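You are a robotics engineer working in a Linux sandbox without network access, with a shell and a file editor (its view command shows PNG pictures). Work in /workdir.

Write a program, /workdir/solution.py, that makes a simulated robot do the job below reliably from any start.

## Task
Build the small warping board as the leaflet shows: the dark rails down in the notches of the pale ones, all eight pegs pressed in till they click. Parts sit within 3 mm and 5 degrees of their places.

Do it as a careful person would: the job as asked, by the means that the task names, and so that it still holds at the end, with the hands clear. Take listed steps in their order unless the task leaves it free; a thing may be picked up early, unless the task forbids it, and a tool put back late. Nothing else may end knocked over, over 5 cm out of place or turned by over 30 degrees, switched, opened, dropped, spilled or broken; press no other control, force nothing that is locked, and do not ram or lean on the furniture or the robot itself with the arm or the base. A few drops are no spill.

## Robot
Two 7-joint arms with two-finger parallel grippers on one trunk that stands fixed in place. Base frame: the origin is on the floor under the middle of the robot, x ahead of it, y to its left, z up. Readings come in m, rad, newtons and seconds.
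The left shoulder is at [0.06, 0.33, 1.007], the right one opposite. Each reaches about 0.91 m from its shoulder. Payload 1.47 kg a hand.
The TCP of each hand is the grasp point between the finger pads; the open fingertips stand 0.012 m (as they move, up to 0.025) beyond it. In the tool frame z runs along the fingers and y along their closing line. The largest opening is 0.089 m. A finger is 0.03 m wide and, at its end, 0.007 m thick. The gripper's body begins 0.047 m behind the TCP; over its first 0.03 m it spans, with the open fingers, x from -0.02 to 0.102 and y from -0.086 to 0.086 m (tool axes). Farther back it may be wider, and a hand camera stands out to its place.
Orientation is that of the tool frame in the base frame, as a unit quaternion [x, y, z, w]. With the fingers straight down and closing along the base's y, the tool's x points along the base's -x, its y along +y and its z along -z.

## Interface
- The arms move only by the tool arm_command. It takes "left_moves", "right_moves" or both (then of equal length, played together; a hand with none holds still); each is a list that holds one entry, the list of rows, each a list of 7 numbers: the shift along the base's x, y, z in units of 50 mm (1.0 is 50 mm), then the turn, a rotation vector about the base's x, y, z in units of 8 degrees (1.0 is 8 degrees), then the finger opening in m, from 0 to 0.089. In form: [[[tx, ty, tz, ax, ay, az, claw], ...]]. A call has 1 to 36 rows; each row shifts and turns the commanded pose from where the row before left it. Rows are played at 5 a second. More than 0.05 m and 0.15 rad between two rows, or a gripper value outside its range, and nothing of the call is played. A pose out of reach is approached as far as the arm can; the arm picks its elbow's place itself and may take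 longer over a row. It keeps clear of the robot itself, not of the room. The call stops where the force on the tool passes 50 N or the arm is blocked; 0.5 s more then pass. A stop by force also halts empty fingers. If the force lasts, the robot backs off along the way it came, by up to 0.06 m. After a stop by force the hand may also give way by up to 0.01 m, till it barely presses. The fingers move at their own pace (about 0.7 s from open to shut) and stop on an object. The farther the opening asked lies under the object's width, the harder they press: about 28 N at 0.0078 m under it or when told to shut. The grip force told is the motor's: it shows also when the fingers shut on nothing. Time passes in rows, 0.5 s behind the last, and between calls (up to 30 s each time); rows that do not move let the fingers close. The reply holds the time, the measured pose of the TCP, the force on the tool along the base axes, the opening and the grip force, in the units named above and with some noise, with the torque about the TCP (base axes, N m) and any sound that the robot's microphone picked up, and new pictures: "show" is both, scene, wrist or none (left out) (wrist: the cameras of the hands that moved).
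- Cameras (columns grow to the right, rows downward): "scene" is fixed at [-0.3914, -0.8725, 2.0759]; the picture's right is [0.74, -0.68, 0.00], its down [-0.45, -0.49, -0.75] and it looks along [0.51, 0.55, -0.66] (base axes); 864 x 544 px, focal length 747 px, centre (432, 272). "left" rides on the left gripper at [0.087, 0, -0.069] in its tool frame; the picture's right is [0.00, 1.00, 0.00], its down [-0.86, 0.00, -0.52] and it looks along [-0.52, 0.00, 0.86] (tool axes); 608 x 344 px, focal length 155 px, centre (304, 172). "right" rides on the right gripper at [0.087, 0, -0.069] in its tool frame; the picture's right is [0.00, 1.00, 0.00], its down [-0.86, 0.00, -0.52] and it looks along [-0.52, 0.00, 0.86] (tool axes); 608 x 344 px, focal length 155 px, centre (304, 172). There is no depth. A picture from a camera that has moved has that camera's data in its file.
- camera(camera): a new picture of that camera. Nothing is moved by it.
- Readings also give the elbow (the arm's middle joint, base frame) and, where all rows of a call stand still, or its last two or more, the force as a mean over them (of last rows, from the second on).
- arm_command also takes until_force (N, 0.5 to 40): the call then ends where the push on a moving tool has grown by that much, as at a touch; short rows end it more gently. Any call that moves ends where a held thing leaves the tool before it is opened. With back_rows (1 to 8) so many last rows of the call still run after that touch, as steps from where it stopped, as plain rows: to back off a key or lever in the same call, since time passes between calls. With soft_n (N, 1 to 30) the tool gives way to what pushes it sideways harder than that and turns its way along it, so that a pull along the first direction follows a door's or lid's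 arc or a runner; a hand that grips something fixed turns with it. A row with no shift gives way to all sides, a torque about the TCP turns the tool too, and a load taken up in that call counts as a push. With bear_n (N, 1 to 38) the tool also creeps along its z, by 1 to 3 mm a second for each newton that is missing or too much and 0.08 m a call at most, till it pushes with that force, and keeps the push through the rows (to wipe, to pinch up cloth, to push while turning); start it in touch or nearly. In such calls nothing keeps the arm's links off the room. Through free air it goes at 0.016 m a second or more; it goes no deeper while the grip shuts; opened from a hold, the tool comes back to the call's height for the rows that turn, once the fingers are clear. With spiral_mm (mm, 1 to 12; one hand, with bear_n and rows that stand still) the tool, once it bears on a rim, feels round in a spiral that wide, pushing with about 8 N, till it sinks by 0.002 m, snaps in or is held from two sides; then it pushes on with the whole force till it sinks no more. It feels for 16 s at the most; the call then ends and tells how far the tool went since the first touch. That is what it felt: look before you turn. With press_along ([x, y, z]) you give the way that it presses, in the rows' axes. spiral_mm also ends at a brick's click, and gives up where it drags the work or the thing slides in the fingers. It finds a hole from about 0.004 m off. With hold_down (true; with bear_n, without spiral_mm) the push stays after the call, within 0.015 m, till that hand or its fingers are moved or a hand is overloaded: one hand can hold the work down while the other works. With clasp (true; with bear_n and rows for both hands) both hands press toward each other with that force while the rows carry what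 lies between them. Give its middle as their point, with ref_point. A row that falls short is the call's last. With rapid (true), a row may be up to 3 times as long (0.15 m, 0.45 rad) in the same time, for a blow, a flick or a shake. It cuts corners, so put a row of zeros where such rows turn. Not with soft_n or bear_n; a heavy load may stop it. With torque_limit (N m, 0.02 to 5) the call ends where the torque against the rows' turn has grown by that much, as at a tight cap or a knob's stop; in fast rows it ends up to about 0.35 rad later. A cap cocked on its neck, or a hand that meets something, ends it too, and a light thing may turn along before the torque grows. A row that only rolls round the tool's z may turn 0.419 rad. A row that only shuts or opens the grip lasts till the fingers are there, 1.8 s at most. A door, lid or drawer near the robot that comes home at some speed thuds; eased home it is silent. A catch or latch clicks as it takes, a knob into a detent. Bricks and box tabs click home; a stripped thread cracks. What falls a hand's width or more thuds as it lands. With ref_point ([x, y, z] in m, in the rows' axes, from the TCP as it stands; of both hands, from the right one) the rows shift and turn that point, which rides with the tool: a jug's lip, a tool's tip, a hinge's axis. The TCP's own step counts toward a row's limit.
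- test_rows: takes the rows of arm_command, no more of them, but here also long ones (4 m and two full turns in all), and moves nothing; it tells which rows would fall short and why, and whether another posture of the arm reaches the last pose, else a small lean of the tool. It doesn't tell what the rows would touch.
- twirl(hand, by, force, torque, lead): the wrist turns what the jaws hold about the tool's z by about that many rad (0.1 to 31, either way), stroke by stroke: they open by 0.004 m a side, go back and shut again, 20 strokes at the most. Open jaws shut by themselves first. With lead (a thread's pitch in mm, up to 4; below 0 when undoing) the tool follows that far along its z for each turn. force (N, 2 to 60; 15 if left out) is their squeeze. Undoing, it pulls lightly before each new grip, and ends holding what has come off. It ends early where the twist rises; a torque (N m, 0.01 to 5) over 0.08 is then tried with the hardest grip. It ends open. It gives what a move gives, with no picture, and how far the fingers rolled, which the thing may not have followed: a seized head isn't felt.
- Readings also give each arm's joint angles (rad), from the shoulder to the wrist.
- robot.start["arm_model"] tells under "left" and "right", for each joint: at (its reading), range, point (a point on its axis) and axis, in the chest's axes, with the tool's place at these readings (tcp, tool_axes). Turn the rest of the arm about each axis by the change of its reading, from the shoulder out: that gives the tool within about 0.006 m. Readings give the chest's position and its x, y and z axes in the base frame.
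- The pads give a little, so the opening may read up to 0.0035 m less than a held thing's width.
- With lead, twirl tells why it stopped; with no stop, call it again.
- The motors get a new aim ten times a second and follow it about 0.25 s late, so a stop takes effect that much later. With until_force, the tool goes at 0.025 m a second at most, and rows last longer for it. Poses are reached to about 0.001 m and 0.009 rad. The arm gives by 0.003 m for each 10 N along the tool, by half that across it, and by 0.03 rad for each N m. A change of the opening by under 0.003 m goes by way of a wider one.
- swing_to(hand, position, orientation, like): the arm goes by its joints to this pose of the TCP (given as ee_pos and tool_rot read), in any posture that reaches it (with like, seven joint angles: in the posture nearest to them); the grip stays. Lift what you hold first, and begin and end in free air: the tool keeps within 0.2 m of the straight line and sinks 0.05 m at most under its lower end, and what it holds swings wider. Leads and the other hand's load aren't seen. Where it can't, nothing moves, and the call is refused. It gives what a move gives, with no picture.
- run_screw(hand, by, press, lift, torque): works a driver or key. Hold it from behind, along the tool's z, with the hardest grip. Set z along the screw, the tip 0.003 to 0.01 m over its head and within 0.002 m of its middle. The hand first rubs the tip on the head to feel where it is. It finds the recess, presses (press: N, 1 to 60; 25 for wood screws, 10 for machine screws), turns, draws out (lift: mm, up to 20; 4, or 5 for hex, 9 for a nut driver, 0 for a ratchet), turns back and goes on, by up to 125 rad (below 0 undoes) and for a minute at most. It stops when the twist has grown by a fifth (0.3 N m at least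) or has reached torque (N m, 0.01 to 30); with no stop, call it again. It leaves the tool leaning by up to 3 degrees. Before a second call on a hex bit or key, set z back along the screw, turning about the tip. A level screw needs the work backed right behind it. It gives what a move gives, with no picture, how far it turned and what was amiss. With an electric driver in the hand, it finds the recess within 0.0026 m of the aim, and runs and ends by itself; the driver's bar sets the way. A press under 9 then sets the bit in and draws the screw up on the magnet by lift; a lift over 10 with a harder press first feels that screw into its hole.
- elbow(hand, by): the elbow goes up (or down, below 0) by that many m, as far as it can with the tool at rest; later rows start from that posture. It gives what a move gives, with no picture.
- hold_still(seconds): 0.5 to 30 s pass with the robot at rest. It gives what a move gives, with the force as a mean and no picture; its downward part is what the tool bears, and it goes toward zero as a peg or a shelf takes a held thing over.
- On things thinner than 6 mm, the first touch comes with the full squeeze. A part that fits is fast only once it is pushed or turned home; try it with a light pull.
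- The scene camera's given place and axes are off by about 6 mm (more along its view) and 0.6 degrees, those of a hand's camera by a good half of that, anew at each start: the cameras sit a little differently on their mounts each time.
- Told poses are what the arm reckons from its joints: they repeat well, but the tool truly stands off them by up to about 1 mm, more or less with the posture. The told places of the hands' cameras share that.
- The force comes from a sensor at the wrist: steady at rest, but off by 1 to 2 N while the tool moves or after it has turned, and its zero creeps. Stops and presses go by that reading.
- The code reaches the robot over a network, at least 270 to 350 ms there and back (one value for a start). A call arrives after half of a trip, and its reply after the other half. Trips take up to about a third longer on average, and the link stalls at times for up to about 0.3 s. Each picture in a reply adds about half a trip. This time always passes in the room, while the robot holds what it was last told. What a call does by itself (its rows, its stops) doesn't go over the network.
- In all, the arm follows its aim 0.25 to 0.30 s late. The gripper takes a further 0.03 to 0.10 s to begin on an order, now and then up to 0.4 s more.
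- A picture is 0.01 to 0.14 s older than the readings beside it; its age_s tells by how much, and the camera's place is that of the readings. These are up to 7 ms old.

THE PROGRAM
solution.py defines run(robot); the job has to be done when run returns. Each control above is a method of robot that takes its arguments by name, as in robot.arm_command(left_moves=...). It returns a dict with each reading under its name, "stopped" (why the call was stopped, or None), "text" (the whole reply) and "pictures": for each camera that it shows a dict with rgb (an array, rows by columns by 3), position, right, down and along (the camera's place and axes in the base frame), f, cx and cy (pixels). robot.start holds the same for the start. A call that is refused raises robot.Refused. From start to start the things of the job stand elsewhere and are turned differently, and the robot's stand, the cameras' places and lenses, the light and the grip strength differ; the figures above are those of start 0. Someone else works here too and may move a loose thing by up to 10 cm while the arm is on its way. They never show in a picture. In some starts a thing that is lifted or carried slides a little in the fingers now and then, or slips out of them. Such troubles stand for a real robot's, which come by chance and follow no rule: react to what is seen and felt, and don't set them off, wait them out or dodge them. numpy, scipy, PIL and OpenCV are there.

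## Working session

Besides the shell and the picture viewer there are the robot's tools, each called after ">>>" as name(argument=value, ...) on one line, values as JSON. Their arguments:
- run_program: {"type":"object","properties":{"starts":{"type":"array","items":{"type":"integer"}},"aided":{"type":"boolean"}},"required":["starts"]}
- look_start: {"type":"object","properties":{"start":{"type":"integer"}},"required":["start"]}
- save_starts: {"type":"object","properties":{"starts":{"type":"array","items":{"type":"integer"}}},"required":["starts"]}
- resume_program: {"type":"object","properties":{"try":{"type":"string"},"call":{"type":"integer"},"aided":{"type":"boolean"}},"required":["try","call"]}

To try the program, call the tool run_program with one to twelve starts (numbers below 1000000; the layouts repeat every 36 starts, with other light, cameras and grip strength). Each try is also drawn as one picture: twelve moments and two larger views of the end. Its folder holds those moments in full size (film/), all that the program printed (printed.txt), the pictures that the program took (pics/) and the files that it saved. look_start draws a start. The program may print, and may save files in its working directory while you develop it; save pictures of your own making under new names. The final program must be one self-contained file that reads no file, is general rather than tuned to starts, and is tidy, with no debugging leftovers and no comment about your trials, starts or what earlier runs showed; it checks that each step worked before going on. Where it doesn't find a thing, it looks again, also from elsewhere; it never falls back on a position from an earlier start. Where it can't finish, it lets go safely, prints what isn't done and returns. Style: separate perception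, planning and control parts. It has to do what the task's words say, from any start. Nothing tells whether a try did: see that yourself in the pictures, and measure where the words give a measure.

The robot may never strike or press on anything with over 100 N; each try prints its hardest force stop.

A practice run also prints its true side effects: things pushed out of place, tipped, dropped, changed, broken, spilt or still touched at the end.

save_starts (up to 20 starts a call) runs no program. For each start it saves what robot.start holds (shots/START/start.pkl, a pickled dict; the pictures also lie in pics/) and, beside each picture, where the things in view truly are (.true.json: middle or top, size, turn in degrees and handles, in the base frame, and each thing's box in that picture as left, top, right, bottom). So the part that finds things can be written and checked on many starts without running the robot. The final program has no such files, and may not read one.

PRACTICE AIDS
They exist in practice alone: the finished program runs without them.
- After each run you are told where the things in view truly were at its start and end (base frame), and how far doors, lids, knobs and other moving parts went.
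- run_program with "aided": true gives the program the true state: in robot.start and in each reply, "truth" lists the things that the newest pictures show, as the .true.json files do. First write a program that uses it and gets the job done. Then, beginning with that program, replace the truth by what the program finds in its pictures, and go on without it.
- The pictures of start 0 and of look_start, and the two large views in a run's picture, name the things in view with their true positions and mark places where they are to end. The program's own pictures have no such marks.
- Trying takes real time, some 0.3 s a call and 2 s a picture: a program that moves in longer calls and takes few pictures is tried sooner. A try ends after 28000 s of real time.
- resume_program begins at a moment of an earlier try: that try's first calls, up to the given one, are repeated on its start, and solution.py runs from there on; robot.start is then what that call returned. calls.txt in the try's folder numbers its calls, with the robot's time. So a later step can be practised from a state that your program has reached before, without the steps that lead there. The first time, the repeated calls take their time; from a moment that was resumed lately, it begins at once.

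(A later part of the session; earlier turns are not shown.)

```bash
sed -n 1560,2060p /workdir/solution.py
```

```text
    def _rows_to(self, goal, pace):
        goal = Pose(goal.p - self.error.p, self.error.R.T @ goal.R)
        shift, turn = goal.p - self._aim.p, rotation_vector(goal.R @ self._aim.R.T)
        count = int(max(np.linalg.norm(shift) / pace, np.linalg.norm(turn) / min(0.14, 5 * pace))) + 1
        self._aim = goal
        row = np.concatenate([shift / ROW_SHIFT, turn / ROW_TURN]) / count
        return [row.tolist() + [self.opening]] * count

    def _play(self, rows, show="none", **options):
        """Plays rows, and tells why they were stopped, if they were."""
        for first in range(0, len(rows), MAX_ROWS):
            self._call("arm_command", **{f"{self.hand}_moves": [rows[first:first + MAX_ROWS]]}, **options,
                       show=show if first + MAX_ROWS >= len(rows) else "none")
            if self.was_cut_short:
                break
        return self.reply["stopped"]

    def move(self, *goals, pace=FAST, look=False):
        """Goes through free air along the goals, pausing at each corner; a near miss is made good."""
        for way in (goals, goals[-1:]):
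            rows = [row for goal in way for row in self._rows_to(goal, pace) + self._rest(1)]
            stopped = self._play(rows + self._rest(2 * look), "wrist" if look else "none")
            if stopped:
                raise Setback(f"the {self.hand} arm was {stopped}")
            miss = goals[-1].inverse() @ self.pose
            if np.linalg.norm(miss.p) < 0.0025 and np.linalg.norm(rotation_vector(miss.R)) < 0.02:
                self._aim = self._aim.toward(self.told, 0.3)
                return
            self._aim = self.told
            if np.linalg.norm(miss.p) > 0.015:
                break
        raise Setback(f"the {self.hand} arm does not reach its goal")

    def swing(self, goal, posture):
        """Goes to a goal high in the air by the joints, in the posture nearest to the given one."""
        self._call("swing_to", hand=self.hand, position=goal.p.tolist(),
                   orientation=Rotation.from_matrix(goal.R).as_quat().tolist(), like=list(posture))

    def raise_elbow(self):
        """Brings the elbow back over the arm if it has wandered out sideways, toward the room."""
        if abs(self.joints[2]) > 0.3:
            self._call("elbow", hand=self.hand, by=0.2)

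    def settle(self, goal, points, tolerance, tries=5):
        """Comes down on the goal afresh until the points (tool frame) are that near their places."""
        for attempt in range(tries):
            miss = (self.pose(points) - goal(points))[:, :2]
            if np.linalg.norm(miss, axis=1).max() < tolerance * (1 + attempt / tries):
                return
            self.move(goal.shifted(0.002 * UP + 0.0007 * heading(2.4 * attempt)), goal)

    def feel(self, goal, force):
        """Goes slowly toward the goal, and tells whether it met that much force on the way."""
        return bool(self._play(self._rows_to(goal, SLOW) + self._rest(1), until_force=force))

    def push(self, *goals, pace=SLOW):
        """Aims at goals beyond a contact, so that the arm's spring presses."""
        self._play([row for goal in goals for row in self._rows_to(goal, pace)] + self._rest(2))

    def probe(self, *goals):
        """Goes gently along the goals, and gives the upward force on the tool at rest there."""
        self._play([row for goal in goals for row in self._rows_to(goal, SLOW) + self._rest(1)] + self._rest(2))
        self._aim = self._aim.shifted((self.told.p - self._aim.p) * (0.5, 0.5, 0))
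        return self.reply[f"{self.hand}_force"][2]

    def feel_round(self, millimetres):
        """Bears down and feels for a hole in a spiral that wide."""
        self._play(self._rest(8), bear_n=14, press_along=[0, 0, -1], spiral_mm=millimetres)

    def set_opening(self, opening):
        if opening != self.opening:
            self.opening, self.held_width = opening, None
            self._play(self._rest(1))

    def shut(self):
        self.set_opening(0.0)
        self.clicked = False

    def grip(self, width):
        """Shuts the fingers, and tells whether they hold something that wide."""
        self.shut()
        self.held_width = width if abs(self.gap - width) < 0.004 else None
        return bool(self.held_width)

    def picture(self):
        if self.hand not in self.reply.get("pictures", {}):
            self._play(self._rest(2), show="wrist")
        return self.reply["pictures"].pop(self.hand)


# =============================================================================
# The job
# =============================================================================

LOOK_DOWN = 31 * DEG  # the lean at which a hand's camera looks straight down
ELBOW_UP_POSTURE = (0, -0.6, 0, 2.5, 0, 1.0, 0)
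MAX_STEPS, MAX_MISSES = 90, 45


class Job:
    """Looks, plans one step, carries it out and checks it, until the board is built."""

    def __init__(self, robot):
        self.arms = {hand: Arm(robot, hand) for hand in SIDE}
        self.bench = Bench()
        self.reach = Reach(robot.start)
        self.planner = Planner(self.bench, self.reach)
        self.doubted = set()

    # ---- moving about -------------------------------------------------------

    def station(self, hand):
        """Where a hand overlooks the table."""
        return tool_pose(self.reach.shoulder[hand] + (0.43, -0.03 * SIDE[hand], 0.04), 0, LOOK_DOWN)

    def rest_pose(self, hand):
        """Where a hand is out of the other's way."""
        return tool_pose(self.reach.shoulder[hand] + (0.28, 0.03 * SIDE[hand], 0), 0)

    def ahead(self, hand):
        """Where the upper arm stands upright, so that the arm can change its posture without swinging out."""
        return tool_pose(self.reach.shoulder[hand] + (0.47, -0.05 * SIDE[hand], 0.04), 0)

    def unfold(self, arm):
        """Brings a hand in from its side, turns its camera outward, and puts the arm in its usual posture."""
        ahead = self.ahead(arm.hand)
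        inward = Pose((0.7 * arm.pose.p[0] + 0.3 * ahead.p[0], *ahead.p[1:]), arm.pose.R)
        half_turn = -SIDE[arm.hand] * np.sign(arm.joints[6]) * np.pi / 2
        arm.move(inward.turned(0.4 * half_turn * UP), Pose(ahead.p, arm.pose.R).turned(half_turn * UP), ahead)
        arm.raise_elbow()
        arm.swing(ahead, ELBOW_UP_POSTURE)

    def go(self, arm, goal, look=False):
        """Takes a hand to a pose in free air; a turn that swings the elbow outward is made in two halves."""
        if not arm.held_width:
            arm.raise_elbow()
        pace, passed = STEADY if arm.held_width else FAST, 0
        way = self.planner.route(arm.hand, arm.pose, goal, arm.gap)
        for index, (start, end) in enumerate(zip([arm.pose] + way, way)):
            if SIDE[arm.hand] * wrap(tool_yaw(start) - tool_yaw(end)) > 1.3:
                arm.move(*way[passed:index], start.toward(end, 0.55), pace=pace)
                arm.raise_elbow()
                passed = index
        arm.move(*way[passed:], pace=pace, look=look)

    def withdraw(self, arm, goal):
        """Takes an empty hand to a pose high up near the robot."""
        if np.linalg.norm(arm.pose.p - goal.p) < 0.01:
            return
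        try:
            self.go(arm, goal)
            if arm.is_twisted:
                self.go(arm, self.ahead(arm.hand))
                arm.swing(self.ahead(arm.hand), ELBOW_UP_POSTURE)
                self.go(arm, goal)
        except Setback:
            if arm.pose.p[2] < self.bench.table_z + 0.19:
                raise
            arm.swing(goal, ELBOW_UP_POSTURE)

    def withdraw_both(self, offset=0.0):
        """Takes the hands to their stations, the one that is farther out first."""
        for arm in sorted(self.arms.values(), key=lambda arm: -self.reach.radius(arm.hand, arm.pose.p)):
            self.withdraw(arm, self.station(arm.hand).shifted(offset * np.array([1, -1.5 * SIDE[arm.hand], 0])))

    def travel(self, arm, goal):
        """Takes a hand to a pose over the table from where it is to look."""
        for other in self.arms.values():
            if other is not arm:
                self.withdraw(other, self.rest_pose(other.hand))
        self.go(arm, goal, look=True)

    # ---- looking ------------------------------------------------------------

    def view(self, arm):
        picture = arm.picture()
        return self.bench.view(arm.hand, picture, arm.told)

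    def overview(self, offset=0.0):
        self.withdraw_both(offset)
        return [self.view(arm) for arm in self.arms.values()]

    def get_acquainted(self, offset):
        """Finds everything, and calibrates the hand cameras on the rails."""
        overview = self.overview(offset)
        if not self.bench.discover(overview):
            raise Setback("not all of the rails are to be seen")
        views = list(overview)
        for hand, arm in self.arms.items():
            y = SIDE[hand] * np.clip(SIDE[hand] * self.planner.board().p[1], 0.0, 0.1)
            spot = (self.reach.shoulder[hand][0] + 0.55, y, self.bench.table_z + 0.16)
            for yaw, lean in ((80, 0), (-20, 0), (-120, 0), (-35, 35)):
                self.travel(arm, tool_pose(spot, SIDE[hand] * yaw * DEG, lean * DEG))
                views.append(self.view(arm))
        if not self.bench.calibrate(views):
            raise Setback("the pictures do not agree with each other")
        if not self.bench.search(overview, self.bench.stand):
            raise Setback("the peg stand is not to be seen")
        self.bench.track(overview)
        self.bench.measure_surroundings(overview)

    def look(self, arm, *needed):
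        """Brings the bench up to date with a picture in which the needed things have to show."""
        view = self.view(arm)
        seen, gone = self.bench.track([view])
        arm.correct(view.told_tool, view.tool)
        amiss = [body for body in needed if body not in seen] + [body for body in gone if body not in self.doubted]
        if amiss:
            self.doubted.update(amiss)
            raise Setback(f"a {NAMES[amiss[0].kind]} is not where it was")

    def lookouts(self, point, spread):
        """Three close views of the table around a point."""
        hand = min(SIDE, key=lambda hand: self.reach.radius(hand, point))
        outward = self.reach.outward(hand, point)
        radius = np.clip(self.reach.radius(hand, point) - 0.05, 0.5, 0.68)
        middle = self.reach.shoulder[hand] + radius * heading(outward)
        views = []
        for turn in (60, 180, 300):
            spot = middle + spread * heading(outward + turn * DEG)
            self.travel(self.arms[hand], tool_pose((*spot[:2], self.bench.table_z + 0.15), outward, LOOK_DOWN))
            views.append(self.view(self.arms[hand]))
        return views

    def search(self, views):
        for group in self.bench.groups(self.bench.lost):
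            if self.bench.search(views, group[0]):
                self.bench.track(views)

    def take_stock(self):
        """Looks over the table, and finds again whatever has moved: first where it was, then all along."""
        views = self.overview()
        seen, gone = self.bench.track(views)
        if not self.bench.fastened and any(rail in gone for rail in self.bench.frame):
            self.bench.frame = []
        for body in self.bench.resting:
            if body in gone or body not in seen:
                self.bench.lose(body)
        if all(body.kind != "peg" or body.holder for body in self.bench.lost):
            self.search(views)
        (near, right), (_, left) = self.bench.table_limits
        points = [group[0].bar.p for group in self.bench.groups(self.bench.lost)]
        points += [np.array([near + 0.18, y, 0]) for y in np.linspace(left - 0.08, right + 0.15, 4)]
        for point in points:
            if self.bench.lost:
                views = self.lookouts(point, 0.06)
                self.bench.track(views)
                self.search(views)

    # ---- taking and letting go ----------------------------------------------

    def grasp(self, arm, body, grip):
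        """Looks at a body from close by, lowers the open fingers around it and closes them."""
        arm.set_opening(OPENING[body.kind])
        self.travel(arm, (body.pose @ grip).raised(0.045))
        self.look(arm, body)
        tool = body.pose @ grip
        arm.move(tool.at_height(arm.pose.p[2]))
        blocked = arm.feel(tool, force=6) and arm.pose.p[2] > tool.p[2] + 0.003
        if blocked or not arm.grip(BAR_SIZE[body.kind][1]):
            arm.set_opening(OPENING[body.kind])
            self.rise(arm)
            body.holder = None
            self.bench.lose(body)
            raise Setback(f"the fingers did not get hold of a {NAMES[body.kind]}")
        holes = self.bench.sockets + self.bench.holes
        origin = next((hole for hole in holes if self.bench.peg_in(hole) is body), body.pose)
        self.bench.load = Load(arm.hand, body, arm.pose.inverse() @ body.pose, origin)
        body.holder = None

    def touch(self, arm, body, touch):
        """Looks at a body from close by and sets the shut fingertips on it."""
        arm.shut()
        self.travel(arm, (body.pose @ touch).raised(0.03))
        self.look(arm, body)
        tool = body.pose @ touch
        arm.move(tool.raised(0.02))
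        if not arm.feel(tool.raised(-0.008), force=4):
            self.rise(arm)
            body.holder = None
            self.bench.lose(body)
            raise Setback(f"the fingertips did not meet a {NAMES[body.kind]}")

    def release(self, arm):
        load, self.bench.load = self.bench.load, None
        load.body.pose = arm.pose @ load.pose
        arm.set_opening(OPENING[load.body.kind])

    def rise(self, arm):
        """Lifts the open fingers clear of what lies between them, as far as the arm can."""
        arm.push(arm.pose.raised(0.055), pace=STEADY)

    def empty_hands(self):
        """Puts a held body back where it came from; failing that, sets it down where it is."""
        if not self.bench.load:
            return
        hand, body, _, origin = self.bench.load
        arm = self.arms[hand]
        if arm.held_width and origin:
            self.bench.load = self.bench.load._replace(origin=None)
            if isinstance(origin, Hole):
                self.enter(arm, origin)
            else:
                self.travel(arm, (origin @ self.bench.load.pose.inverse()).raised(0.04))
        if arm.held_width:
            arm.feel(arm.pose.at_height(self.bench.table_z + 0.02), force=5)
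        self.release(arm)
        self.bench.lose(body)
        self.rise(arm)

    # ---- the steps ----------------------------------------------------------

    def drag(self, arm, step):
        self.touch(arm, step.body, step.touch)
        arm.push(arm.pose.raised(step.shift[2]), arm.pose.shifted(step.shift))
        step.body.pose = step.body.pose.shifted(step.shift * (1, 1, 0))
        self.bench.lose(step.body)
        self.rise(arm)
        self.take_stock()

    def slide(self, arm, step):
        """Holds the board by one rail and slides it along the table."""
        self.grasp(arm, step.body, step.grip)
        load, self.bench.load = self.bench.load, None
        arm.push(arm.pose.shifted(step.shift))
        self.bench.relocate(step.body, arm.pose @ load.pose)
        self.bench.level_off(self.bench.frame[0], np.inf)
        arm.set_opening(OPENING[step.body.kind])
        self.rise(arm)
        self.look(arm, step.body)

    def carry(self, arm, step):
        body, target = step.body, step.target
        self.grasp(arm, body, step.grip)
        for _ in range(2):
            goal = target @ self.bench.load.pose.inverse()
            self.travel(arm, goal.raised(0.045).shifted(-0.03 * (body.kind == "dark") * heading(tool_yaw(goal))))
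            self.look(arm, body, *(self.bench.of_kind("pale") if step.joins else ()))
            if step.joins:
                target = self.planner.joint_target(body, target)
            notched = step.joins and body.kind == "dark"
            if self.seat(arm, target) if notched else self.lay(arm, target, step.joins):
                break
        else:
            raise Setback(f"a {NAMES[body.kind]} does not go down into its place")
        self.release(arm)
        self.rise(arm)
        self.look(arm, body)

    def lay(self, arm, target, precisely):
        """Lowers the held body onto the table; tells whether it got there."""
        goal = target @ self.bench.load.pose.inverse()
        arm.move(goal.raised(0.03))
        if arm.feel(goal.raised(0.001), force=5) and arm.pose.p[2] > goal.p[2] + 0.004:
            return False
        if precisely:
            arm.settle(goal.raised(0.001), joints("pale", self.bench.load.pose), 0.0004)
        return True

    def seat(self, arm, target):
        """Lowers a dark rail into the notches in small steps, one end ahead; tells whether it got down.

        Where it bears on a rim it is lifted, aimed anew by a picture, and tried a little to the side.
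        """
        goal = target @ self.bench.load.pose.inverse()
        heights = max(np.array([(0.024, 0.029), (0.029, 0.024)]),
                      key=lambda heights: self.reach.slack(arm.hand, self.planner.seating_tool(goal, heights)))

        def aim():
            return self.planner.seating_tool(arm.pose, np.maximum(heights, 0.0025))

        arm.move(goal.raised(0.035))
        force = unloaded = arm.probe(aim())
        misses = 0
        while heights.max() > 0.002:
            if force < unloaded + 1.2:
                heights = heights - 0.0014
                force = arm.probe(aim())
            elif (misses := misses + 1) < MAX_MISSES:
                self.look(arm)
                beside = aim().shifted(0.00025 * np.sqrt((misses - 1) % 12) * heading(2.4 * misses))
                force = arm.probe(arm.pose.raised(0.002), beside.raised(0.0045), beside)
            else:
                break
        else:
            goal = aim().raised(-0.0025)
            arm.push(goal.raised(-0.004), goal)
            if arm.pose.p[2] < goal.p[2] + 0.002:
                return True
        arm.push(arm.pose.raised(0.03))
        return False

    def gauge(self, arm, hole, seated):
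        """Feels how far the held peg stands out of the fingers, by setting its tip down beside the hole."""
        beside = Hole(hole.holder, hole.x - 0.025 * np.sign(hole.x), 0).seat + TENON_LENGTH * UP
        touching = upright_tool(seated, self.bench.load.pose, beside)
        self.go(arm, touching.raised(HOVER))
        if arm.feel(touching.raised(-HOVER), force=3):
            peg = (arm.pose @ self.bench.load.pose).at_height(beside[2])
            self.bench.load = self.bench.load._replace(pose=arm.pose.inverse() @ peg)
        arm.move(arm.pose.raised(HOVER))

    def enter(self, arm, hole):
        """Brings the held peg's tenon into a hole, feeling round for it if it lands on the rim."""
        for spiral in (4, 5, 7, 10):
            arm.push(arm.pose.raised(TENON_LENGTH + HOVER - 0.003), pace=2 * SLOW)
            cost, goal = self.planner.seated_tool(arm.hand, arm.pose, self.bench.load.pose, hole, Space(self.bench))
            if not np.isfinite(cost):
                break
            self.gauge(arm, hole, goal)
            above = upright_tool(goal, self.bench.load.pose, hole.seat).raised(TENON_LENGTH + HOVER)
            self.travel(arm, self.planner.vantage(arm.hand, above) if hole in self.bench.holes else above)
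            self.look(arm, hole.holder)
            goal = upright_tool(goal, self.bench.load.pose, hole.seat)
            self.go(arm, goal.raised(TENON_LENGTH + HOVER - 0.003))
            arm.feel(goal.raised(0.004), force=5)
            if arm.pose.p[2] > goal.p[2] + 0.008:
                arm.feel_round(spiral)
            if arm.clicked or arm.pose.p[2] < goal.p[2] + 0.008:
                return
        raise Setback("a peg does not find its hole")

    def insert(self, arm, step):
        self.grasp(arm, step.body, step.grip)
        self.enter(arm, step.hole)
        self.release(arm)
        step.body.pose, step.body.holder = Pose(step.hole.seat), step.hole.holder
        if arm.clicked:
            self.bench.fastened.append(step.body)
        arm.push(arm.pose.at_height(step.hole.seat[2] + PEG_LENGTH + 0.045), pace=STEADY)

    def press(self, arm, step):
        """Presses a peg on its head, harder each time, until it clicks."""
        self.touch(arm, step.body, step.touch)
        touching = arm.pose
        for depth in (0.015, 0.022, 0.029):
            if not arm.clicked:
                arm.push(touching.shifted(-depth * self.reach.give(arm.hand, touching.p)))
        arm.push(touching, touching.raised(0.02))
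        if not arm.clicked:
            raise Setback("a peg does not click")
        self.bench.fastened.append(step.body)

    # ---- the whole ----------------------------------------------------------

    def next_step(self):
        if not self.bench.fastened:
            joined = self.planner.joined_rails()
            self.bench.frame = self.bench.of_kind("pale") + joined if joined else []
        return None if any(body.kind != "peg" for body in self.bench.lost) else self.planner.next_step()

    def work(self):
        """Goes on step by step; after a setback, and before it stops, it takes stock."""
        actions = {Carry: self.carry, Drag: self.drag, Slide: self.slide, Insert: self.insert, Press: self.press}
        in_doubt, idle = False, 0
        for count in range(MAX_STEPS):
            step = None
            try:
                if self.bench.table_limits is None:
                    self.get_acquainted(0.02 * (count % 4))
                elif in_doubt:
                    self.empty_hands()
                    self.take_stock()
                step = self.next_step()
                if step:
                    actions[type(step)](self.arms[step.hand], step)
                    self.doubted.clear()
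                elif in_doubt and (idle >= 2 or not self.planner.open_holes()):
                    return
                in_doubt, idle = not step, 0 if step else idle + 1
            except Setback as setback:
                print(f"Taking stock: {setback}.")
                in_doubt = True
                if step:
                    self.planner.troubles.append((step.hand, self.arms[step.hand].pose))

    def finish(self):
        """Lets go, takes the hands clear, and says how far the job got."""
        for _ in range(3):
            with contextlib.suppress(Setback):
                self.empty_hands()
                self.withdraw_both()
                break
        if len(self.bench.frame) < 4:
            print("Not done: the four rails are not joined, and no peg is in.")
        elif self.planner.open_holes():
            print(f"Not done: {len(self.planner.open_holes())} of the eight pegs have not clicked in.")
        else:
            print("Done: the rails are joined, and all eight pegs have clicked.")


def run(robot):
    job = Job(robot)
    try:
        for arm in job.arms.values():
            with contextlib.suppress(Setback):
                job.unfold(arm)
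        job.work()
    finally:
        job.finish()
```

>>> run_program(starts=[288,291,294,297,300,303,306,309,312,315,318,321])

```text
start 288: the program ran to its end; ended at 657 s after 293 calls; force stops 0; side effects: none; picture: runs/028_start288/film.png
truly, at the start (base frame, m): long pale rail middle [0.628, 0.109, 0.75], turned -107.0 degrees; long pale rail middle [0.757, 0.018, 0.75], turned -77.0 degrees; short dark rail middle [0.785, -0.204, 0.75], turned 165.0 degrees; short dark rail middle [0.708, -0.325, 0.75], turned 23.0 degrees; board peg middle [0.622, 0.469, 0.793], turned 179.0 degrees; board peg middle [0.621, 0.419, 0.793], turned 179.0 degrees; board peg middle [0.621, 0.369, 0.793], turned 179.0 degrees; board peg middle [0.62, 0.319, 0.793], turned 179.0 degrees; board peg middle [0.682, 0.469, 0.793], turned 179.0 degrees; board peg middle [0.681, 0.419, 0.793], turned 179.0 degrees; board peg middle [0.681, 0.369, 0.793], turned 179.0 degrees; board peg middle [0.68, 0.319, 0.793], turned 179.0 degrees; peg stand middle [0.651, 0.394, 0.752], turned -91.0 degrees; leaflet middle [0.966, 0.23, 0.873], turned -90.0 degrees
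truly, at the end (base frame, m): long pale rail middle [0.603, 0.102, 0.75], turned -90.0 degrees; long pale rail middle [0.747, 0.103, 0.75], turned -90.0 degrees; short dark rail middle [0.675, -0.011, 0.75], turned -180.0 degrees; short dark rail middle [0.675, 0.217, 0.75], turned 0.0 degrees; board peg middle [0.746, 0.142, 0.789], turned 152.0 degrees; board peg middle [0.747, 0.065, 0.789], turned 113.0 degrees; board peg middle [0.747, 0.217, 0.788], turned 130.0 degrees; board peg middle [0.747, -0.011, 0.788], turned 118.0 degrees; board peg middle [0.604, 0.14, 0.789], turned 148.0 degrees; board peg middle [0.603, 0.064, 0.788], turned 121.0 degrees; board peg middle [0.603, 0.216, 0.789], turned 128.0 degrees; board peg middle [0.603, -0.012, 0.788], turned 113.0 degrees; peg stand middle [0.651, 0.394, 0.752], turned -91.0 degrees
Taking stock: a part slipped out of the right hand.
Done: the rails are joined, and all eight pegs have clicked.

start 291: the program ran to its end; ended at 771 s after 338 calls; force stops 0; side effects: none; picture: runs/028_start291/film.png
truly, at the start (base frame, m): long pale rail middle [0.619, -0.002, 0.75], turned 89.0 degrees; long pale rail middle [0.749, -0.027, 0.75], turned -75.0 degrees; short dark rail middle [0.556, -0.239, 0.75], turned -91.0 degrees; short dark rail middle [0.79, -0.31, 0.75], turned 82.0 degrees; board peg middle [0.653, 0.357, 0.793], turned 159.0 degrees; board peg middle [0.636, 0.31, 0.793], turned 159.0 degrees; board peg middle [0.618, 0.263, 0.793], turned 159.0 degrees; board peg middle [0.601, 0.216, 0.793], turned 159.0 degrees; board peg middle [0.709, 0.336, 0.793], turned 159.0 degrees; board peg middle [0.692, 0.289, 0.793], turned 159.0 degrees; board peg middle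 [0.674, 0.242, 0.793], turned 159.0 degrees; board peg middle [0.657, 0.195, 0.793], turned 159.0 degrees; door lever middle [0.339, 0.722, 1.021], turned to -0.0 degrees (shut 0.0, open 40.0); door middle [0.05, 0.722, 0.999], turned to 0.0 degrees (shut 0.0, open 100.0)
truly, at the end (base frame, m): long pale rail middle [0.617, -0.058, 0.75], turned 102.0 degrees; long pale rail middle [0.757, -0.027, 0.75], turned -78.0 degrees; short dark rail middle [0.711, -0.154, 0.75], turned -167.0 degrees; short dark rail middle [0.662, 0.069, 0.75], turned 12.0 degrees; board peg middle [0.749, 0.01, 0.789], turned 131.0 degrees; board peg middle [0.765, -0.064, 0.789], turned 129.0 degrees; board peg middle [0.732, 0.084, 0.788], turned 119.0 degrees; board peg middle [0.781, -0.138, 0.788], turned 127.0 degrees; board peg middle [0.609, -0.021, 0.789], turned 131.0 degrees; board peg middle [0.625, -0.095, 0.789], turned 99.0 degrees; board peg middle [0.592, 0.054, 0.788], turned 112.0 degrees; board peg middle [0.641, -0.169, 0.788], turned 57.0 degrees; peg stand middle [0.655, 0.276, 0.752], turned -111.0 degrees; door lever middle [0.339, 0.722, 1.021], turned to -0.0 degrees (shut 0.0, open 40.0)
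truly, parts that move: door lever turns from 0 (shut) to 40 (open) degrees: -0 at the start, -0 to -0 on the way, -0 at the end; door turns from 0 (shut) to 100 (open) degrees: 0 at the start, 0 to 0 on the way, 0 at the end
Taking stock: a dark rail is not where it was.
Done: the rails are joined, and all eight pegs have clicked.

start 294: the program ran to its end; ended at 617 s after 269 calls; force stops 0; side effects: none; picture: runs/028_start294/film.png
truly, at the start (base frame, m): long pale rail middle [0.625, -0.081, 0.75], turned 74.0 degrees; long pale rail middle [0.752, -0.136, 0.75], turned 97.0 degrees; short dark rail middle [0.679, -0.354, 0.75], turned -12.0 degrees; short dark rail middle [0.675, -0.477, 0.75], turned -6.0 degrees; board peg middle [0.632, 0.246, 0.793], turned -146.0 degrees; board peg middle [0.66, 0.205, 0.793], turned -146.0 degrees; board peg middle [0.688, 0.164, 0.793], turned -146.0 degrees; board peg middle [0.717, 0.122, 0.793], turned -146.0 degrees; board peg middle [0.681, 0.28, 0.793], turned -146.0 degrees; board peg middle [0.71, 0.239, 0.793], turned -146.0 degrees; board peg middle [0.738, 0.197, 0.793], turned -146.0 degrees; board peg middle [0.766, 0.156, 0.793], turned -146.0 degrees; peg stand middle [0.699, 0.201, 0.752], turned -56.0 degrees
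truly, at the end (base frame, m): long pale rail middle [0.576, -0.099, 0.75], turned 89.0 degrees; long pale rail middle [0.72, -0.101, 0.75], turned 89.0 degrees; short dark rail middle [0.647, -0.214, 0.75], turned -1.0 degrees; short dark rail middle [0.649, 0.014, 0.75], turned -1.0 degrees; board peg middle [0.719, -0.138, 0.789], turned -173.0 degrees; board peg middle [0.722, 0.013, 0.79], turned -148.0 degrees; board peg middle [0.719, -0.214, 0.789], turned 161.0 degrees; board peg middle [0.574, -0.213, 0.788], turned -163.0 degrees; board peg middle [0.72, -0.063, 0.788], turned 176.0 degrees; board peg middle [0.576, -0.061, 0.789], turned -151.0 degrees; board peg middle [0.575, -0.137, 0.788], turned -165.0 degrees; board peg middle [0.577, 0.015, 0.789], turned -152.0 degrees; door lever middle [0.339, 0.622, 1.021], turned to -0.0 degrees (shut 0.0, open 40.0); peg stand middle [0.699, 0.201, 0.752], turned -55.0 degrees
truly, parts that move: door lever turns from 0 (shut) to 40 (open) degrees: -0 at the start, -0 to -0 on the way, -0 at the end; door turns from 0 (shut) to 100 (open) degrees: 0 at the start, 0 to 0 on the way, 0 at the end
Done: the rails are joined, and all eight pegs have clicked.

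start 297: the program ran to its end; ended at 634 s after 275 calls; force stops 0; side effects: none; picture: runs/028_start297/film.png
truly, at the start (base frame, m): long pale rail middle [0.599, -0.055, 0.75], turned -83.0 degrees; long pale rail middle [0.722, 0.002, 0.75], turned 96.0 degrees; short dark rail middle [0.652, -0.276, 0.75], turned -15.0 degrees; short dark rail middle [0.7, -0.371, 0.75], turned -176.0 degrees; board peg middle [0.59, 0.401, 0.793], turned -171.0 degrees; board peg middle [0.598, 0.352, 0.793], turned -171.0 degrees; board peg middle [0.606, 0.303, 0.793], turned -171.0 degrees; board peg middle [0.614, 0.253, 0.793], turned -171.0 degrees; board peg middle [0.649, 0.411, 0.793], turned -171.0 degrees; board peg middle [0.658, 0.362, 0.793], turned -171.0 degrees; board peg middle [0.666, 0.312, 0.793], turned -171.0 degrees; board peg middle [0.674, 0.263, 0.793], turned -171.0 degrees; door lever middle [0.339, 0.722, 1.021], turned to -0.0 degrees (shut 0.0, open 40.0); door middle [0.05, 0.722, 0.999], turned to 0.0 degrees (shut 0.0, open 100.0)
truly, at the end (base frame, m): long pale rail middle [0.576, 0.041, 0.75], turned -90.0 degrees; long pale rail middle [0.72, 0.04, 0.75], turned 90.0 degrees; short dark rail middle [0.648, -0.073, 0.75], turned 0.0 degrees; short dark rail middle [0.649, 0.155, 0.75], turned 180.0 degrees; board peg middle [0.721, 0.078, 0.789], turned 161.0 degrees; board peg middle [0.72, 0.002, 0.788], turned 123.0 degrees; board peg middle [0.721, 0.154, 0.789], turned -138.0 degrees; board peg middle [0.719, -0.074, 0.789], turned 117.0 degrees; board peg middle [0.577, 0.078, 0.789], turned 156.0 degrees; board peg middle [0.576, 0.003, 0.789], turned 106.0 degrees; board peg middle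 [0.577, 0.155, 0.788], turned 124.0 degrees; board peg middle [0.576, -0.073, 0.788], turned -156.0 degrees; peg stand middle [0.632, 0.332, 0.752], turned -81.0 degrees
truly, parts that move: door lever turns from 0 (shut) to 40 (open) degrees: -0 at the start, -0 to -0 on the way, -0 at the end; door turns from 0 (shut) to 100 (open) degrees: 0 at the start, 0 to 0 on the way, 0 at the end
Done: the rails are joined, and all eight pegs have clicked.

start 300: the program ran to its end; ended at 670 s after 291 calls; force stops 0; side effects: none; picture: runs/028_start300/film.png
truly, at the start (base frame, m): long pale rail middle [0.683, -0.003, 0.75], turned -84.0 degrees; long pale rail middle [0.834, 0.036, 0.75], turned -89.0 degrees; short dark rail middle [0.727, -0.214, 0.75], turned -7.0 degrees; short dark rail middle [0.802, -0.319, 0.75], turned -10.0 degrees; board peg middle [0.599, 0.362, 0.793], turned -148.0 degrees; board peg middle [0.625, 0.32, 0.793], turned -148.0 degrees; board peg middle [0.651, 0.277, 0.793], turned -148.0 degrees; board peg middle [0.678, 0.234, 0.793], turned -148.0 degrees; board peg middle [0.65, 0.394, 0.793], turned -148.0 degrees; board peg middle [0.676, 0.351, 0.793], turned -148.0 degrees; board peg middle [0.703, 0.308, 0.793], turned -148.0 degrees; board peg middle [0.729, 0.266, 0.793], turned -148.0 degrees; door lever middle [0.389, 0.772, 1.021], turned to -0.0 degrees (shut 0.0, open 40.0); door middle [0.1, 0.772, 0.999], turned to 0.0 degrees (shut 0.0, open 100.0)
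truly, at the end (base frame, m): long pale rail middle [0.591, 0.037, 0.75], turned -90.0 degrees; long pale rail middle [0.735, 0.039, 0.75], turned -90.0 degrees; short dark rail middle [0.663, -0.076, 0.75], turned 1.0 degrees; short dark rail middle [0.663, 0.152, 0.75], turned 1.0 degrees; board peg middle [0.591, -0.001, 0.788], turned 177.0 degrees; board peg middle [0.591, 0.151, 0.788], turned -141.0 degrees; board peg middle [0.591, -0.077, 0.789], turned -156.0 degrees; board peg middle [0.735, -0.075, 0.788], turned -128.0 degrees; board peg middle [0.736, 0.077, 0.789], turned -174.0 degrees; board peg middle [0.591, 0.075, 0.789], turned -140.0 degrees; board peg middle [0.735, 0.001, 0.789], turned -149.0 degrees; board peg middle [0.735, 0.153, 0.788], turned -133.0 degrees; peg stand middle [0.663, 0.314, 0.752], turned -58.0 degrees
truly, parts that move: door lever turns from 0 (shut) to 40 (open) degrees: -0 at the start, -0 to -0 on the way, -0 at the end; door turns from 0 (shut) to 100 (open) degrees: 0 at the start, 0 to 0 on the way, 0 at the end
Done: the rails are joined, and all eight pegs have clicked.

start 303: the program ran to its end; ended at 740 s after 321 calls; force stops 0; side effects: none; picture: runs/028_start303/film.png
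truly, at the start (base frame, m): long pale rail middle [0.589, 0.02, 0.75], turned -109.0 degrees; long pale rail middle [0.747, -0.022, 0.75], turned -109.0 degrees; short dark rail middle [0.755, -0.243, 0.75], turned -22.0 degrees; short dark rail middle [0.654, -0.372, 0.75], turned -20.0 degrees; board peg middle [0.564, 0.394, 0.793], turned -160.0 degrees; board peg middle [0.581, 0.347, 0.793], turned -160.0 degrees; board peg middle [0.598, 0.3, 0.793], turned -160.0 degrees; board peg middle [0.615, 0.253, 0.793], turned -160.0 degrees; board peg middle [0.62, 0.415, 0.793], turned -160.0 degrees; board peg middle [0.637, 0.368, 0.793], turned -160.0 degrees; board peg middle [0.654, 0.321, 0.793], turned -160.0 degrees; board peg middle [0.671, 0.274, 0.793], turned -160.0 degrees; door lever middle [0.339, 0.722, 1.021], turned to -0.0 degrees (shut 0.0, open 40.0); door middle [0.05, 0.722, 0.999], turned to 0.0 degrees (shut 0.0, open 100.0)
truly, at the end (base frame, m): long pale rail middle [0.579, 0.041, 0.75], turned -91.0 degrees; long pale rail middle [0.723, 0.04, 0.75], turned -91.0 degrees; short dark rail middle [0.65, -0.073, 0.75], turned 0.0 degrees; short dark rail middle [0.653, 0.155, 0.75], turned 0.0 degrees; board peg middle [0.724, 0.078, 0.788], turned 172.0 degrees; board peg middle [0.723, 0.002, 0.788], turned -155.0 degrees; board peg middle [0.725, 0.154, 0.788], turned -136.0 degrees; board peg middle [0.721, -0.074, 0.789], turned -124.0 degrees; board peg middle [0.58, 0.078, 0.789], turned 165.0 degrees; board peg middle [0.578, 0.003, 0.789], turned -160.0 degrees; board peg middle [0.581, 0.155, 0.788], turned -142.0 degrees; board peg middle [0.578, -0.073, 0.789], turned -34.0 degrees; peg stand middle [0.617, 0.334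, 0.752], turned -70.0 degrees
truly, parts that move: door lever turns from 0 (shut) to 40 (open) degrees: -0 at the start, -0 to -0 on the way, -0 at the end; door turns from 0 (shut) to 100 (open) degrees: 0 at the start, 0 to 0 on the way, 0 at the end
Taking stock: a pale rail is not where it was.
Taking stock: a part slipped out of the left hand.
Done: the rails are joined, and all eight pegs have clicked.

start 306: the program ran to its end; ended at 591 s after 260 calls; force stops 0; side effects: none; picture: runs/028_start306/film.png
truly, at the start (base frame, m): long pale rail middle [0.579, 0.008, 0.75], turned -87.0 degrees; long pale rail middle [0.738, 0.095, 0.75], turned 93.0 degrees; short dark rail middle [0.667, -0.239, 0.75], turned 13.0 degrees; short dark rail middle [0.705, -0.372, 0.75], turned 12.0 degrees; board peg middle [0.557, 0.41, 0.793], turned 175.0 degrees; board peg middle [0.553, 0.36, 0.793], turned 175.0 degrees; board peg middle [0.55, 0.31, 0.793], turned 175.0 degrees; board peg middle [0.546, 0.26, 0.793], turned 175.0 degrees; board peg middle [0.617, 0.405, 0.793], turned 175.0 degrees; board peg middle [0.613, 0.355, 0.793], turned 175.0 degrees; board peg middle [0.609, 0.305, 0.793], turned 175.0 degrees; board peg middle [0.605, 0.255, 0.793], turned 175.0 degrees; peg stand middle [0.581, 0.333, 0.752], turned -95.0 degrees
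truly, at the end (base frame, m): long pale rail middle [0.575, 0.008, 0.75], turned -86.0 degrees; long pale rail middle [0.719, 0.016, 0.75], turned 94.0 degrees; short dark rail middle [0.654, -0.102, 0.75], turned 3.0 degrees; short dark rail middle [0.64, 0.126, 0.75], turned 3.0 degrees; board peg middle [0.717, 0.054, 0.79], turned 144.0 degrees; board peg middle [0.577, -0.03, 0.788], turned 102.0 degrees; board peg middle [0.568, 0.121, 0.789], turned 121.0 degrees; board peg middle [0.726, -0.098, 0.788], turned 128.0 degrees; board peg middle [0.572, 0.045, 0.789], turned 139.0 degrees; board peg middle [0.722, -0.022, 0.789], turned 110.0 degrees; board peg middle [0.711, 0.13, 0.789], turned 126.0 degrees; board peg middle [0.582, -0.106, 0.788], turned 97.0 degrees; peg stand middle [0.581, 0.332, 0.752], turned -94.0 degrees
Done: the rails are joined, and all eight pegs have clicked.

start 309: the program ran to its end; ended at 640 s after 282 calls; force stops 0; side effects: none; picture: runs/028_start309/film.png
truly, at the start (base frame, m): long pale rail middle [0.575, 0.088, 0.75], turned -90.0 degrees; long pale rail middle [0.662, 0.008, 0.75], turned -97.0 degrees; short dark rail middle [0.692, -0.202, 0.75], turned 8.0 degrees; short dark rail middle [0.634, -0.298, 0.75], turned 0.0 degrees; board peg middle [0.692, 0.483, 0.793], turned 174.0 degrees; board peg middle [0.686, 0.434, 0.793], turned 174.0 degrees; board peg middle [0.681, 0.384, 0.793], turned 174.0 degrees; board peg middle [0.675, 0.334, 0.793], turned 174.0 degrees; board peg middle [0.751, 0.477, 0.793], turned 174.0 degrees; board peg middle [0.746, 0.427, 0.793], turned 174.0 degrees; board peg middle [0.74, 0.377, 0.793], turned 174.0 degrees; board peg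 middle [0.735, 0.328, 0.793], turned 174.0 degrees; door lever middle [0.339, 0.822, 1.021], turned to -0.0 degrees (shut 0.0, open 40.0); door middle [0.05, 0.822, 0.999], turned to 0.0 degrees (shut 0.0, open 100.0)
truly, at the end (base frame, m): long pale rail middle [0.574, 0.087, 0.75], turned -91.0 degrees; long pale rail middle [0.718, 0.084, 0.75], turned -91.0 degrees; short dark rail middle [0.644, -0.028, 0.75], turned -1.0 degrees; short dark rail middle [0.648, 0.2, 0.75], turned -1.0 degrees; board peg middle [0.575, 0.125, 0.788], turned 139.0 degrees; board peg middle [0.574, 0.049, 0.789], turned 112.0 degrees; board peg middle [0.576, 0.201, 0.789], turned 118.0 degrees; board peg middle [0.572, -0.027, 0.789], turned 102.0 degrees; board peg middle [0.72, 0.122, 0.789], turned 144.0 degrees; board peg middle [0.718, 0.046, 0.789], turned 119.0 degrees; board peg middle [0.72, 0.198, 0.789], turned 122.0 degrees; board peg middle [0.716, -0.03, 0.789], turned 109.0 degrees; peg stand middle [0.713, 0.405, 0.752], turned -96.0 degrees
truly, parts that move: door lever turns from 0 (shut) to 40 (open) degrees: -0 at the start, -0 to -0 on the way, -0 at the end; door turns from 0 (shut) to 100 (open) degrees: 0 at the start, 0 to 0 on the way, 0 at the end
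Done: the rails are joined, and all eight pegs have clicked.

start 312: the program ran to its end; ended at 584 s after 260 calls; force stops 0; side effects: none; picture: runs/028_start312/film.png
truly, at the start (base frame, m): long pale rail middle [0.594, -0.026, 0.75], turned -88.0 degrees; long pale rail middle [0.681, -0.048, 0.75], turned 79.0 degrees; short dark rail middle [0.654, -0.284, 0.75], turned 7.0 degrees; short dark rail middle [0.728, -0.376, 0.75], turned -168.0 degrees; board peg middle [0.683, 0.356, 0.793], turned 156.0 degrees; board peg middle [0.662, 0.31, 0.793], turned 156.0 degrees; board peg middle [0.642, 0.265, 0.793], turned 156.0 degrees; board peg middle [0.621, 0.219, 0.793], turned 156.0 degrees; board peg middle [0.737, 0.331, 0.793], turned 156.0 degrees; board peg middle [0.717, 0.286, 0.793], turned 156.0 degrees; board peg middle [0.697, 0.24, 0.793], turned 156.0 degrees; board peg middle [0.676, 0.195, 0.793], turned 156.0 degrees; door lever middle [0.339, 0.722, 1.021], turned to -0.0 degrees (shut 0.0, open 40.0); door middle [0.05, 0.722, 0.999], turned to 0.0 degrees (shut 0.0, open 100.0)
truly, at the end (base frame, m): long pale rail middle [0.594, -0.027, 0.75], turned -88.0 degrees; long pale rail middle [0.738, -0.022, 0.75], turned 92.0 degrees; short dark rail middle [0.67, -0.139, 0.75], turned 2.0 degrees; short dark rail middle [0.661, 0.089, 0.75], turned -178.0 degrees; board peg middle [0.737, 0.016, 0.789], turned 128.0 degrees; board peg middle [0.739, -0.06, 0.789], turned 115.0 degrees; board peg middle [0.733, 0.091, 0.789], turned 120.0 degrees; board peg middle [0.743, -0.136, 0.788], turned 114.0 degrees; board peg middle [0.592, 0.01, 0.789], turned 124.0 degrees; board peg middle [0.595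, -0.065, 0.789], turned 99.0 degrees; board peg middle [0.589, 0.087, 0.789], turned 116.0 degrees; board peg middle [0.599, -0.141, 0.789], turned 103.0 degrees; peg stand middle [0.679, 0.276, 0.752], turned -114.0 degrees
truly, parts that move: door lever turns from 0 (shut) to 40 (open) degrees: -0 at the start, -0 to -0 on the way, -0 at the end; door turns from 0 (shut) to 100 (open) degrees: 0 at the start, 0 to 0 on the way, 0 at the end
Taking stock: a part slipped out of the right hand.
Done: the rails are joined, and all eight pegs have clicked.

start 315: the program ran to its end; ended at 644 s after 273 calls; force stops 0; side effects: none; picture: runs/028_start315/film.png
truly, at the start (base frame, m): long pale rail middle [0.606, -0.085, 0.75], turned -78.0 degrees; long pale rail middle [0.748, -0.058, 0.75], turned -95.0 degrees; short dark rail middle [0.643, -0.271, 0.75], turned 1.0 degrees; short dark rail middle [0.615, -0.365, 0.75], turned -19.0 degrees; board peg middle [0.56, 0.365, 0.793], turned 177.0 degrees; board peg middle [0.557, 0.315, 0.793], turned 177.0 degrees; board peg middle [0.555, 0.265, 0.793], turned 177.0 degrees; board peg middle [0.552, 0.215, 0.793], turned 177.0 degrees; board peg middle [0.62, 0.362, 0.793], turned 177.0 degrees; board peg middle [0.617, 0.312, 0.793], turned 177.0 degrees; board peg middle [0.615, 0.262, 0.793], turned 177.0 degrees; board peg middle [0.612, 0.212, 0.793], turned 177.0 degrees; peg stand middle [0.586, 0.288, 0.752], turned -93.0 degrees
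truly, at the end (base frame, m): long pale rail middle [0.577, -0.085, 0.75], turned -90.0 degrees; long pale rail middle [0.721, -0.084, 0.75], turned -90.0 degrees; short dark rail middle [0.649, -0.198, 0.75], turned 0.0 degrees; short dark rail middle [0.649, 0.03, 0.75], turned 0.0 degrees; board peg middle [0.721, -0.046, 0.788], turned 128.0 degrees; board peg middle [0.721, -0.122, 0.789], turned 112.0 degrees; board peg middle [0.578, 0.029, 0.789], turned 106.0 degrees; board peg middle [0.721, -0.198, 0.789], turned 140.0 degrees; board peg middle [0.577, -0.047, 0.788], turned 137.0 degrees; board peg middle [0.578, -0.123, 0.789], turned 104.0 degrees; board peg middle [0.722, 0.03, 0.789], turned 112.0 degrees; board peg middle [0.577, -0.199, 0.788], turned 96.0 degrees; peg stand middle [0.586, 0.288, 0.752], turned -93.0 degrees; door lever middle [0.339, 0.722, 1.021], turned to -0.0 degrees (shut 0.0, open 40.0)
truly, parts that move: door lever turns from 0 (shut) to 40 (open) degrees: -0 at the start, -0 to -0 on the way, -0 at the end
Taking stock: a dark rail is not where it was.
Done: the rails are joined, and all eight pegs have clicked.

start 318: the program ran to its end; ended at 626 s after 271 calls; force stops 0; side effects: none; picture: runs/028_start318/film.png
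truly, at the start (base frame, m): long pale rail middle [0.607, -0.023, 0.75], turned -66.0 degrees; long pale rail middle [0.745, -0.028, 0.75], turned -84.0 degrees; short dark rail middle [0.658, -0.271, 0.75], turned 2.0 degrees; short dark rail middle [0.656, -0.335, 0.75], turned -1.0 degrees; board peg middle [0.598, 0.382, 0.793], turned -180.0 degrees; board peg middle [0.598, 0.332, 0.793], turned -180.0 degrees; board peg middle [0.599, 0.282, 0.793], turned -180.0 degrees; board peg middle [0.599, 0.232, 0.793], turned -180.0 degrees; board peg middle [0.658, 0.382, 0.793], turned -180.0 degrees; board peg middle [0.658, 0.332, 0.793], turned -180.0 degrees; board peg middle [0.659, 0.282, 0.793], turned -180.0 degrees; board peg middle [0.659, 0.232, 0.793], turned -180.0 degrees; door lever middle [0.339, 0.722, 1.021], turned to -0.0 degrees (shut 0.0, open 40.0); door middle [0.05, 0.722, 0.999], turned to 0.0 degrees (shut 0.0, open 100.0)
truly, at the end (base frame, m): long pale rail middle [0.601, -0.046, 0.75], turned -83.0 degrees; long pale rail middle [0.745, -0.029, 0.75], turned -83.0 degrees; short dark rail middle [0.687, -0.151, 0.75], turned 7.0 degrees; short dark rail middle [0.66, 0.076, 0.75], turned 7.0 degrees; board peg middle [0.741, 0.009, 0.789], turned 149.0 degrees; board peg middle [0.749, -0.067, 0.788], turned 126.0 degrees; board peg middle [0.732, 0.084, 0.79], turned 118.0 degrees; board peg middle [0.759, -0.142, 0.789], turned 150.0 degrees; board peg middle [0.597, -0.009, 0.789], turned 133.0 degrees; board peg middle [0.607, -0.084, 0.789], turned 108.0 degrees; board peg middle [0.588, 0.067, 0.789], turned 112.0 degrees; board peg middle [0.615, -0.16, 0.789], turned 101.0 degrees; peg stand middle [0.628, 0.307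, 0.752], turned -90.0 degrees; door lever middle [0.339, 0.722, 1.021], turned to -0.0 degrees (shut 0.0, open 40.0)
truly, parts that move: door lever turns from 0 (shut) to 40 (open) degrees: -0 at the start, -0 to -0 on the way, -0 at the end; door turns from 0 (shut) to 100 (open) degrees: 0 at the start, 0 to 0 on the way, 0 at the end
Taking stock: a pale rail is not where it was.
Taking stock: a part slipped out of the right hand.
Done: the rails are joined, and all eight pegs have clicked.

start 321: the program ran to its end; ended at 619 s after 262 calls; force stops 0; side effects: none; picture: runs/028_start321/film.png
truly, at the start (base frame, m): long pale rail middle [0.638, 0.067, 0.75], turned -84.0 degrees; long pale rail middle [0.756, 0.128, 0.75], turned -89.0 degrees; short dark rail middle [0.809, -0.144, 0.75], turned -16.0 degrees; short dark rail middle [0.686, -0.28, 0.75], turned 172.0 degrees; board peg middle [0.632, 0.485, 0.793], turned -171.0 degrees; board peg middle [0.64, 0.435, 0.793], turned -171.0 degrees; board peg middle [0.647, 0.386, 0.793], turned -171.0 degrees; board peg middle [0.655, 0.336, 0.793], turned -171.0 degrees; board peg middle [0.692, 0.494, 0.793], turned -171.0 degrees; board peg middle [0.699, 0.444, 0.793], turned -171.0 degrees; board peg middle [0.707, 0.395, 0.793], turned -171.0 degrees; board peg middle [0.714, 0.345, 0.793], turned -171.0 degrees; door lever middle [0.389, 0.822, 1.021], turned to -0.0 degrees (shut 0.0, open 40.0); door middle [0.1, 0.822, 0.999], turned to 0.0 degrees (shut 0.0, open 100.0)
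truly, at the end (base frame, m): long pale rail middle [0.612, 0.124, 0.75], turned -90.0 degrees; long pale rail middle [0.756, 0.124, 0.75], turned -90.0 degrees; short dark rail middle [0.685, 0.238, 0.75], turned 0.0 degrees; short dark rail middle [0.683, 0.01, 0.75], turned -180.0 degrees; board peg middle [0.756, 0.162, 0.788], turned 160.0 degrees; board peg middle [0.756, 0.086, 0.789], turned 123.0 degrees; board peg middle [0.757, 0.238, 0.789], turned 140.0 degrees; board peg middle [0.755, 0.01, 0.789], turned 126.0 degrees; board peg middle [0.612, 0.162, 0.788], turned 153.0 degrees; board peg middle [0.611, 0.085, 0.789], turned 119.0 degrees; board peg middle [0.613, 0.237, 0.789], turned 124.0 degrees; board peg middle [0.611, 0.009, 0.789], turned 109.0 degrees; peg stand middle [0.673, 0.415, 0.752], turned -81.0 degrees
truly, parts that move: door lever turns from 0 (shut) to 40 (open) degrees: -0 at the start, -0 to -0 on the way, -0 at the end; door turns from 0 (shut) to 100 (open) degrees: 0 at the start, 0 to 0 on the way, 0 at the end
Done: the rails are joined, and all eight pegs have clicked.
```

```bash
cd /workdir; cp solution.py dev/final_c.py; ls runs/028_start303 runs/028_start303/film | head -50; ls dev
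```

```text
runs/028_start303:
calls.txt
film
film.png
pics
printed.txt
solution.py

runs/028_start303/film:
00_0s.png
01_32s.png
02_71s.png
03_98s.png
04_141s.png
05_178s.png
06_247s.png
07_310s.png
08_429s.png
09_534s.png
10_696s.png
11_740s.png
a.png
bad
bad.txt
bexp.sh
build.sh
cases
common.py
d.txt
d0.txt
d1.txt
dr.sh
drop.sh
drop2.sh
e.py
e1.py
ed.py
elb.py
exp1.py
exp2.py
exp3.py
exp4.py
exp5.py
f.sh
f0.txt
f1.txt
final_a.py
final_b.py
final_c.py
g.sh
leaf.pkl
lg.sh
m1.png
mont.py
multi.py
p0.txt
replay.py
s0.txt
s1.txt
snap
sol.py
soldbg.py
src
src_a
src_b
st.py
state.py
t_cal.py
t_cal2.py
t_drop.py
t_fing.py
t_fuzz.py
t_plan.py
t_route.py
t_snap.py
x1.py
x2.py
x3.py
x4.py
x5.py
x6.py
x7.py
x8.py
x9.py
xlib.py
y1.py
y2.py
y3.py
z1.py
z10.py
z2.py
z3.py
z4.py
z5.py
z6.py
z7.py
z8.py
z9.py
```

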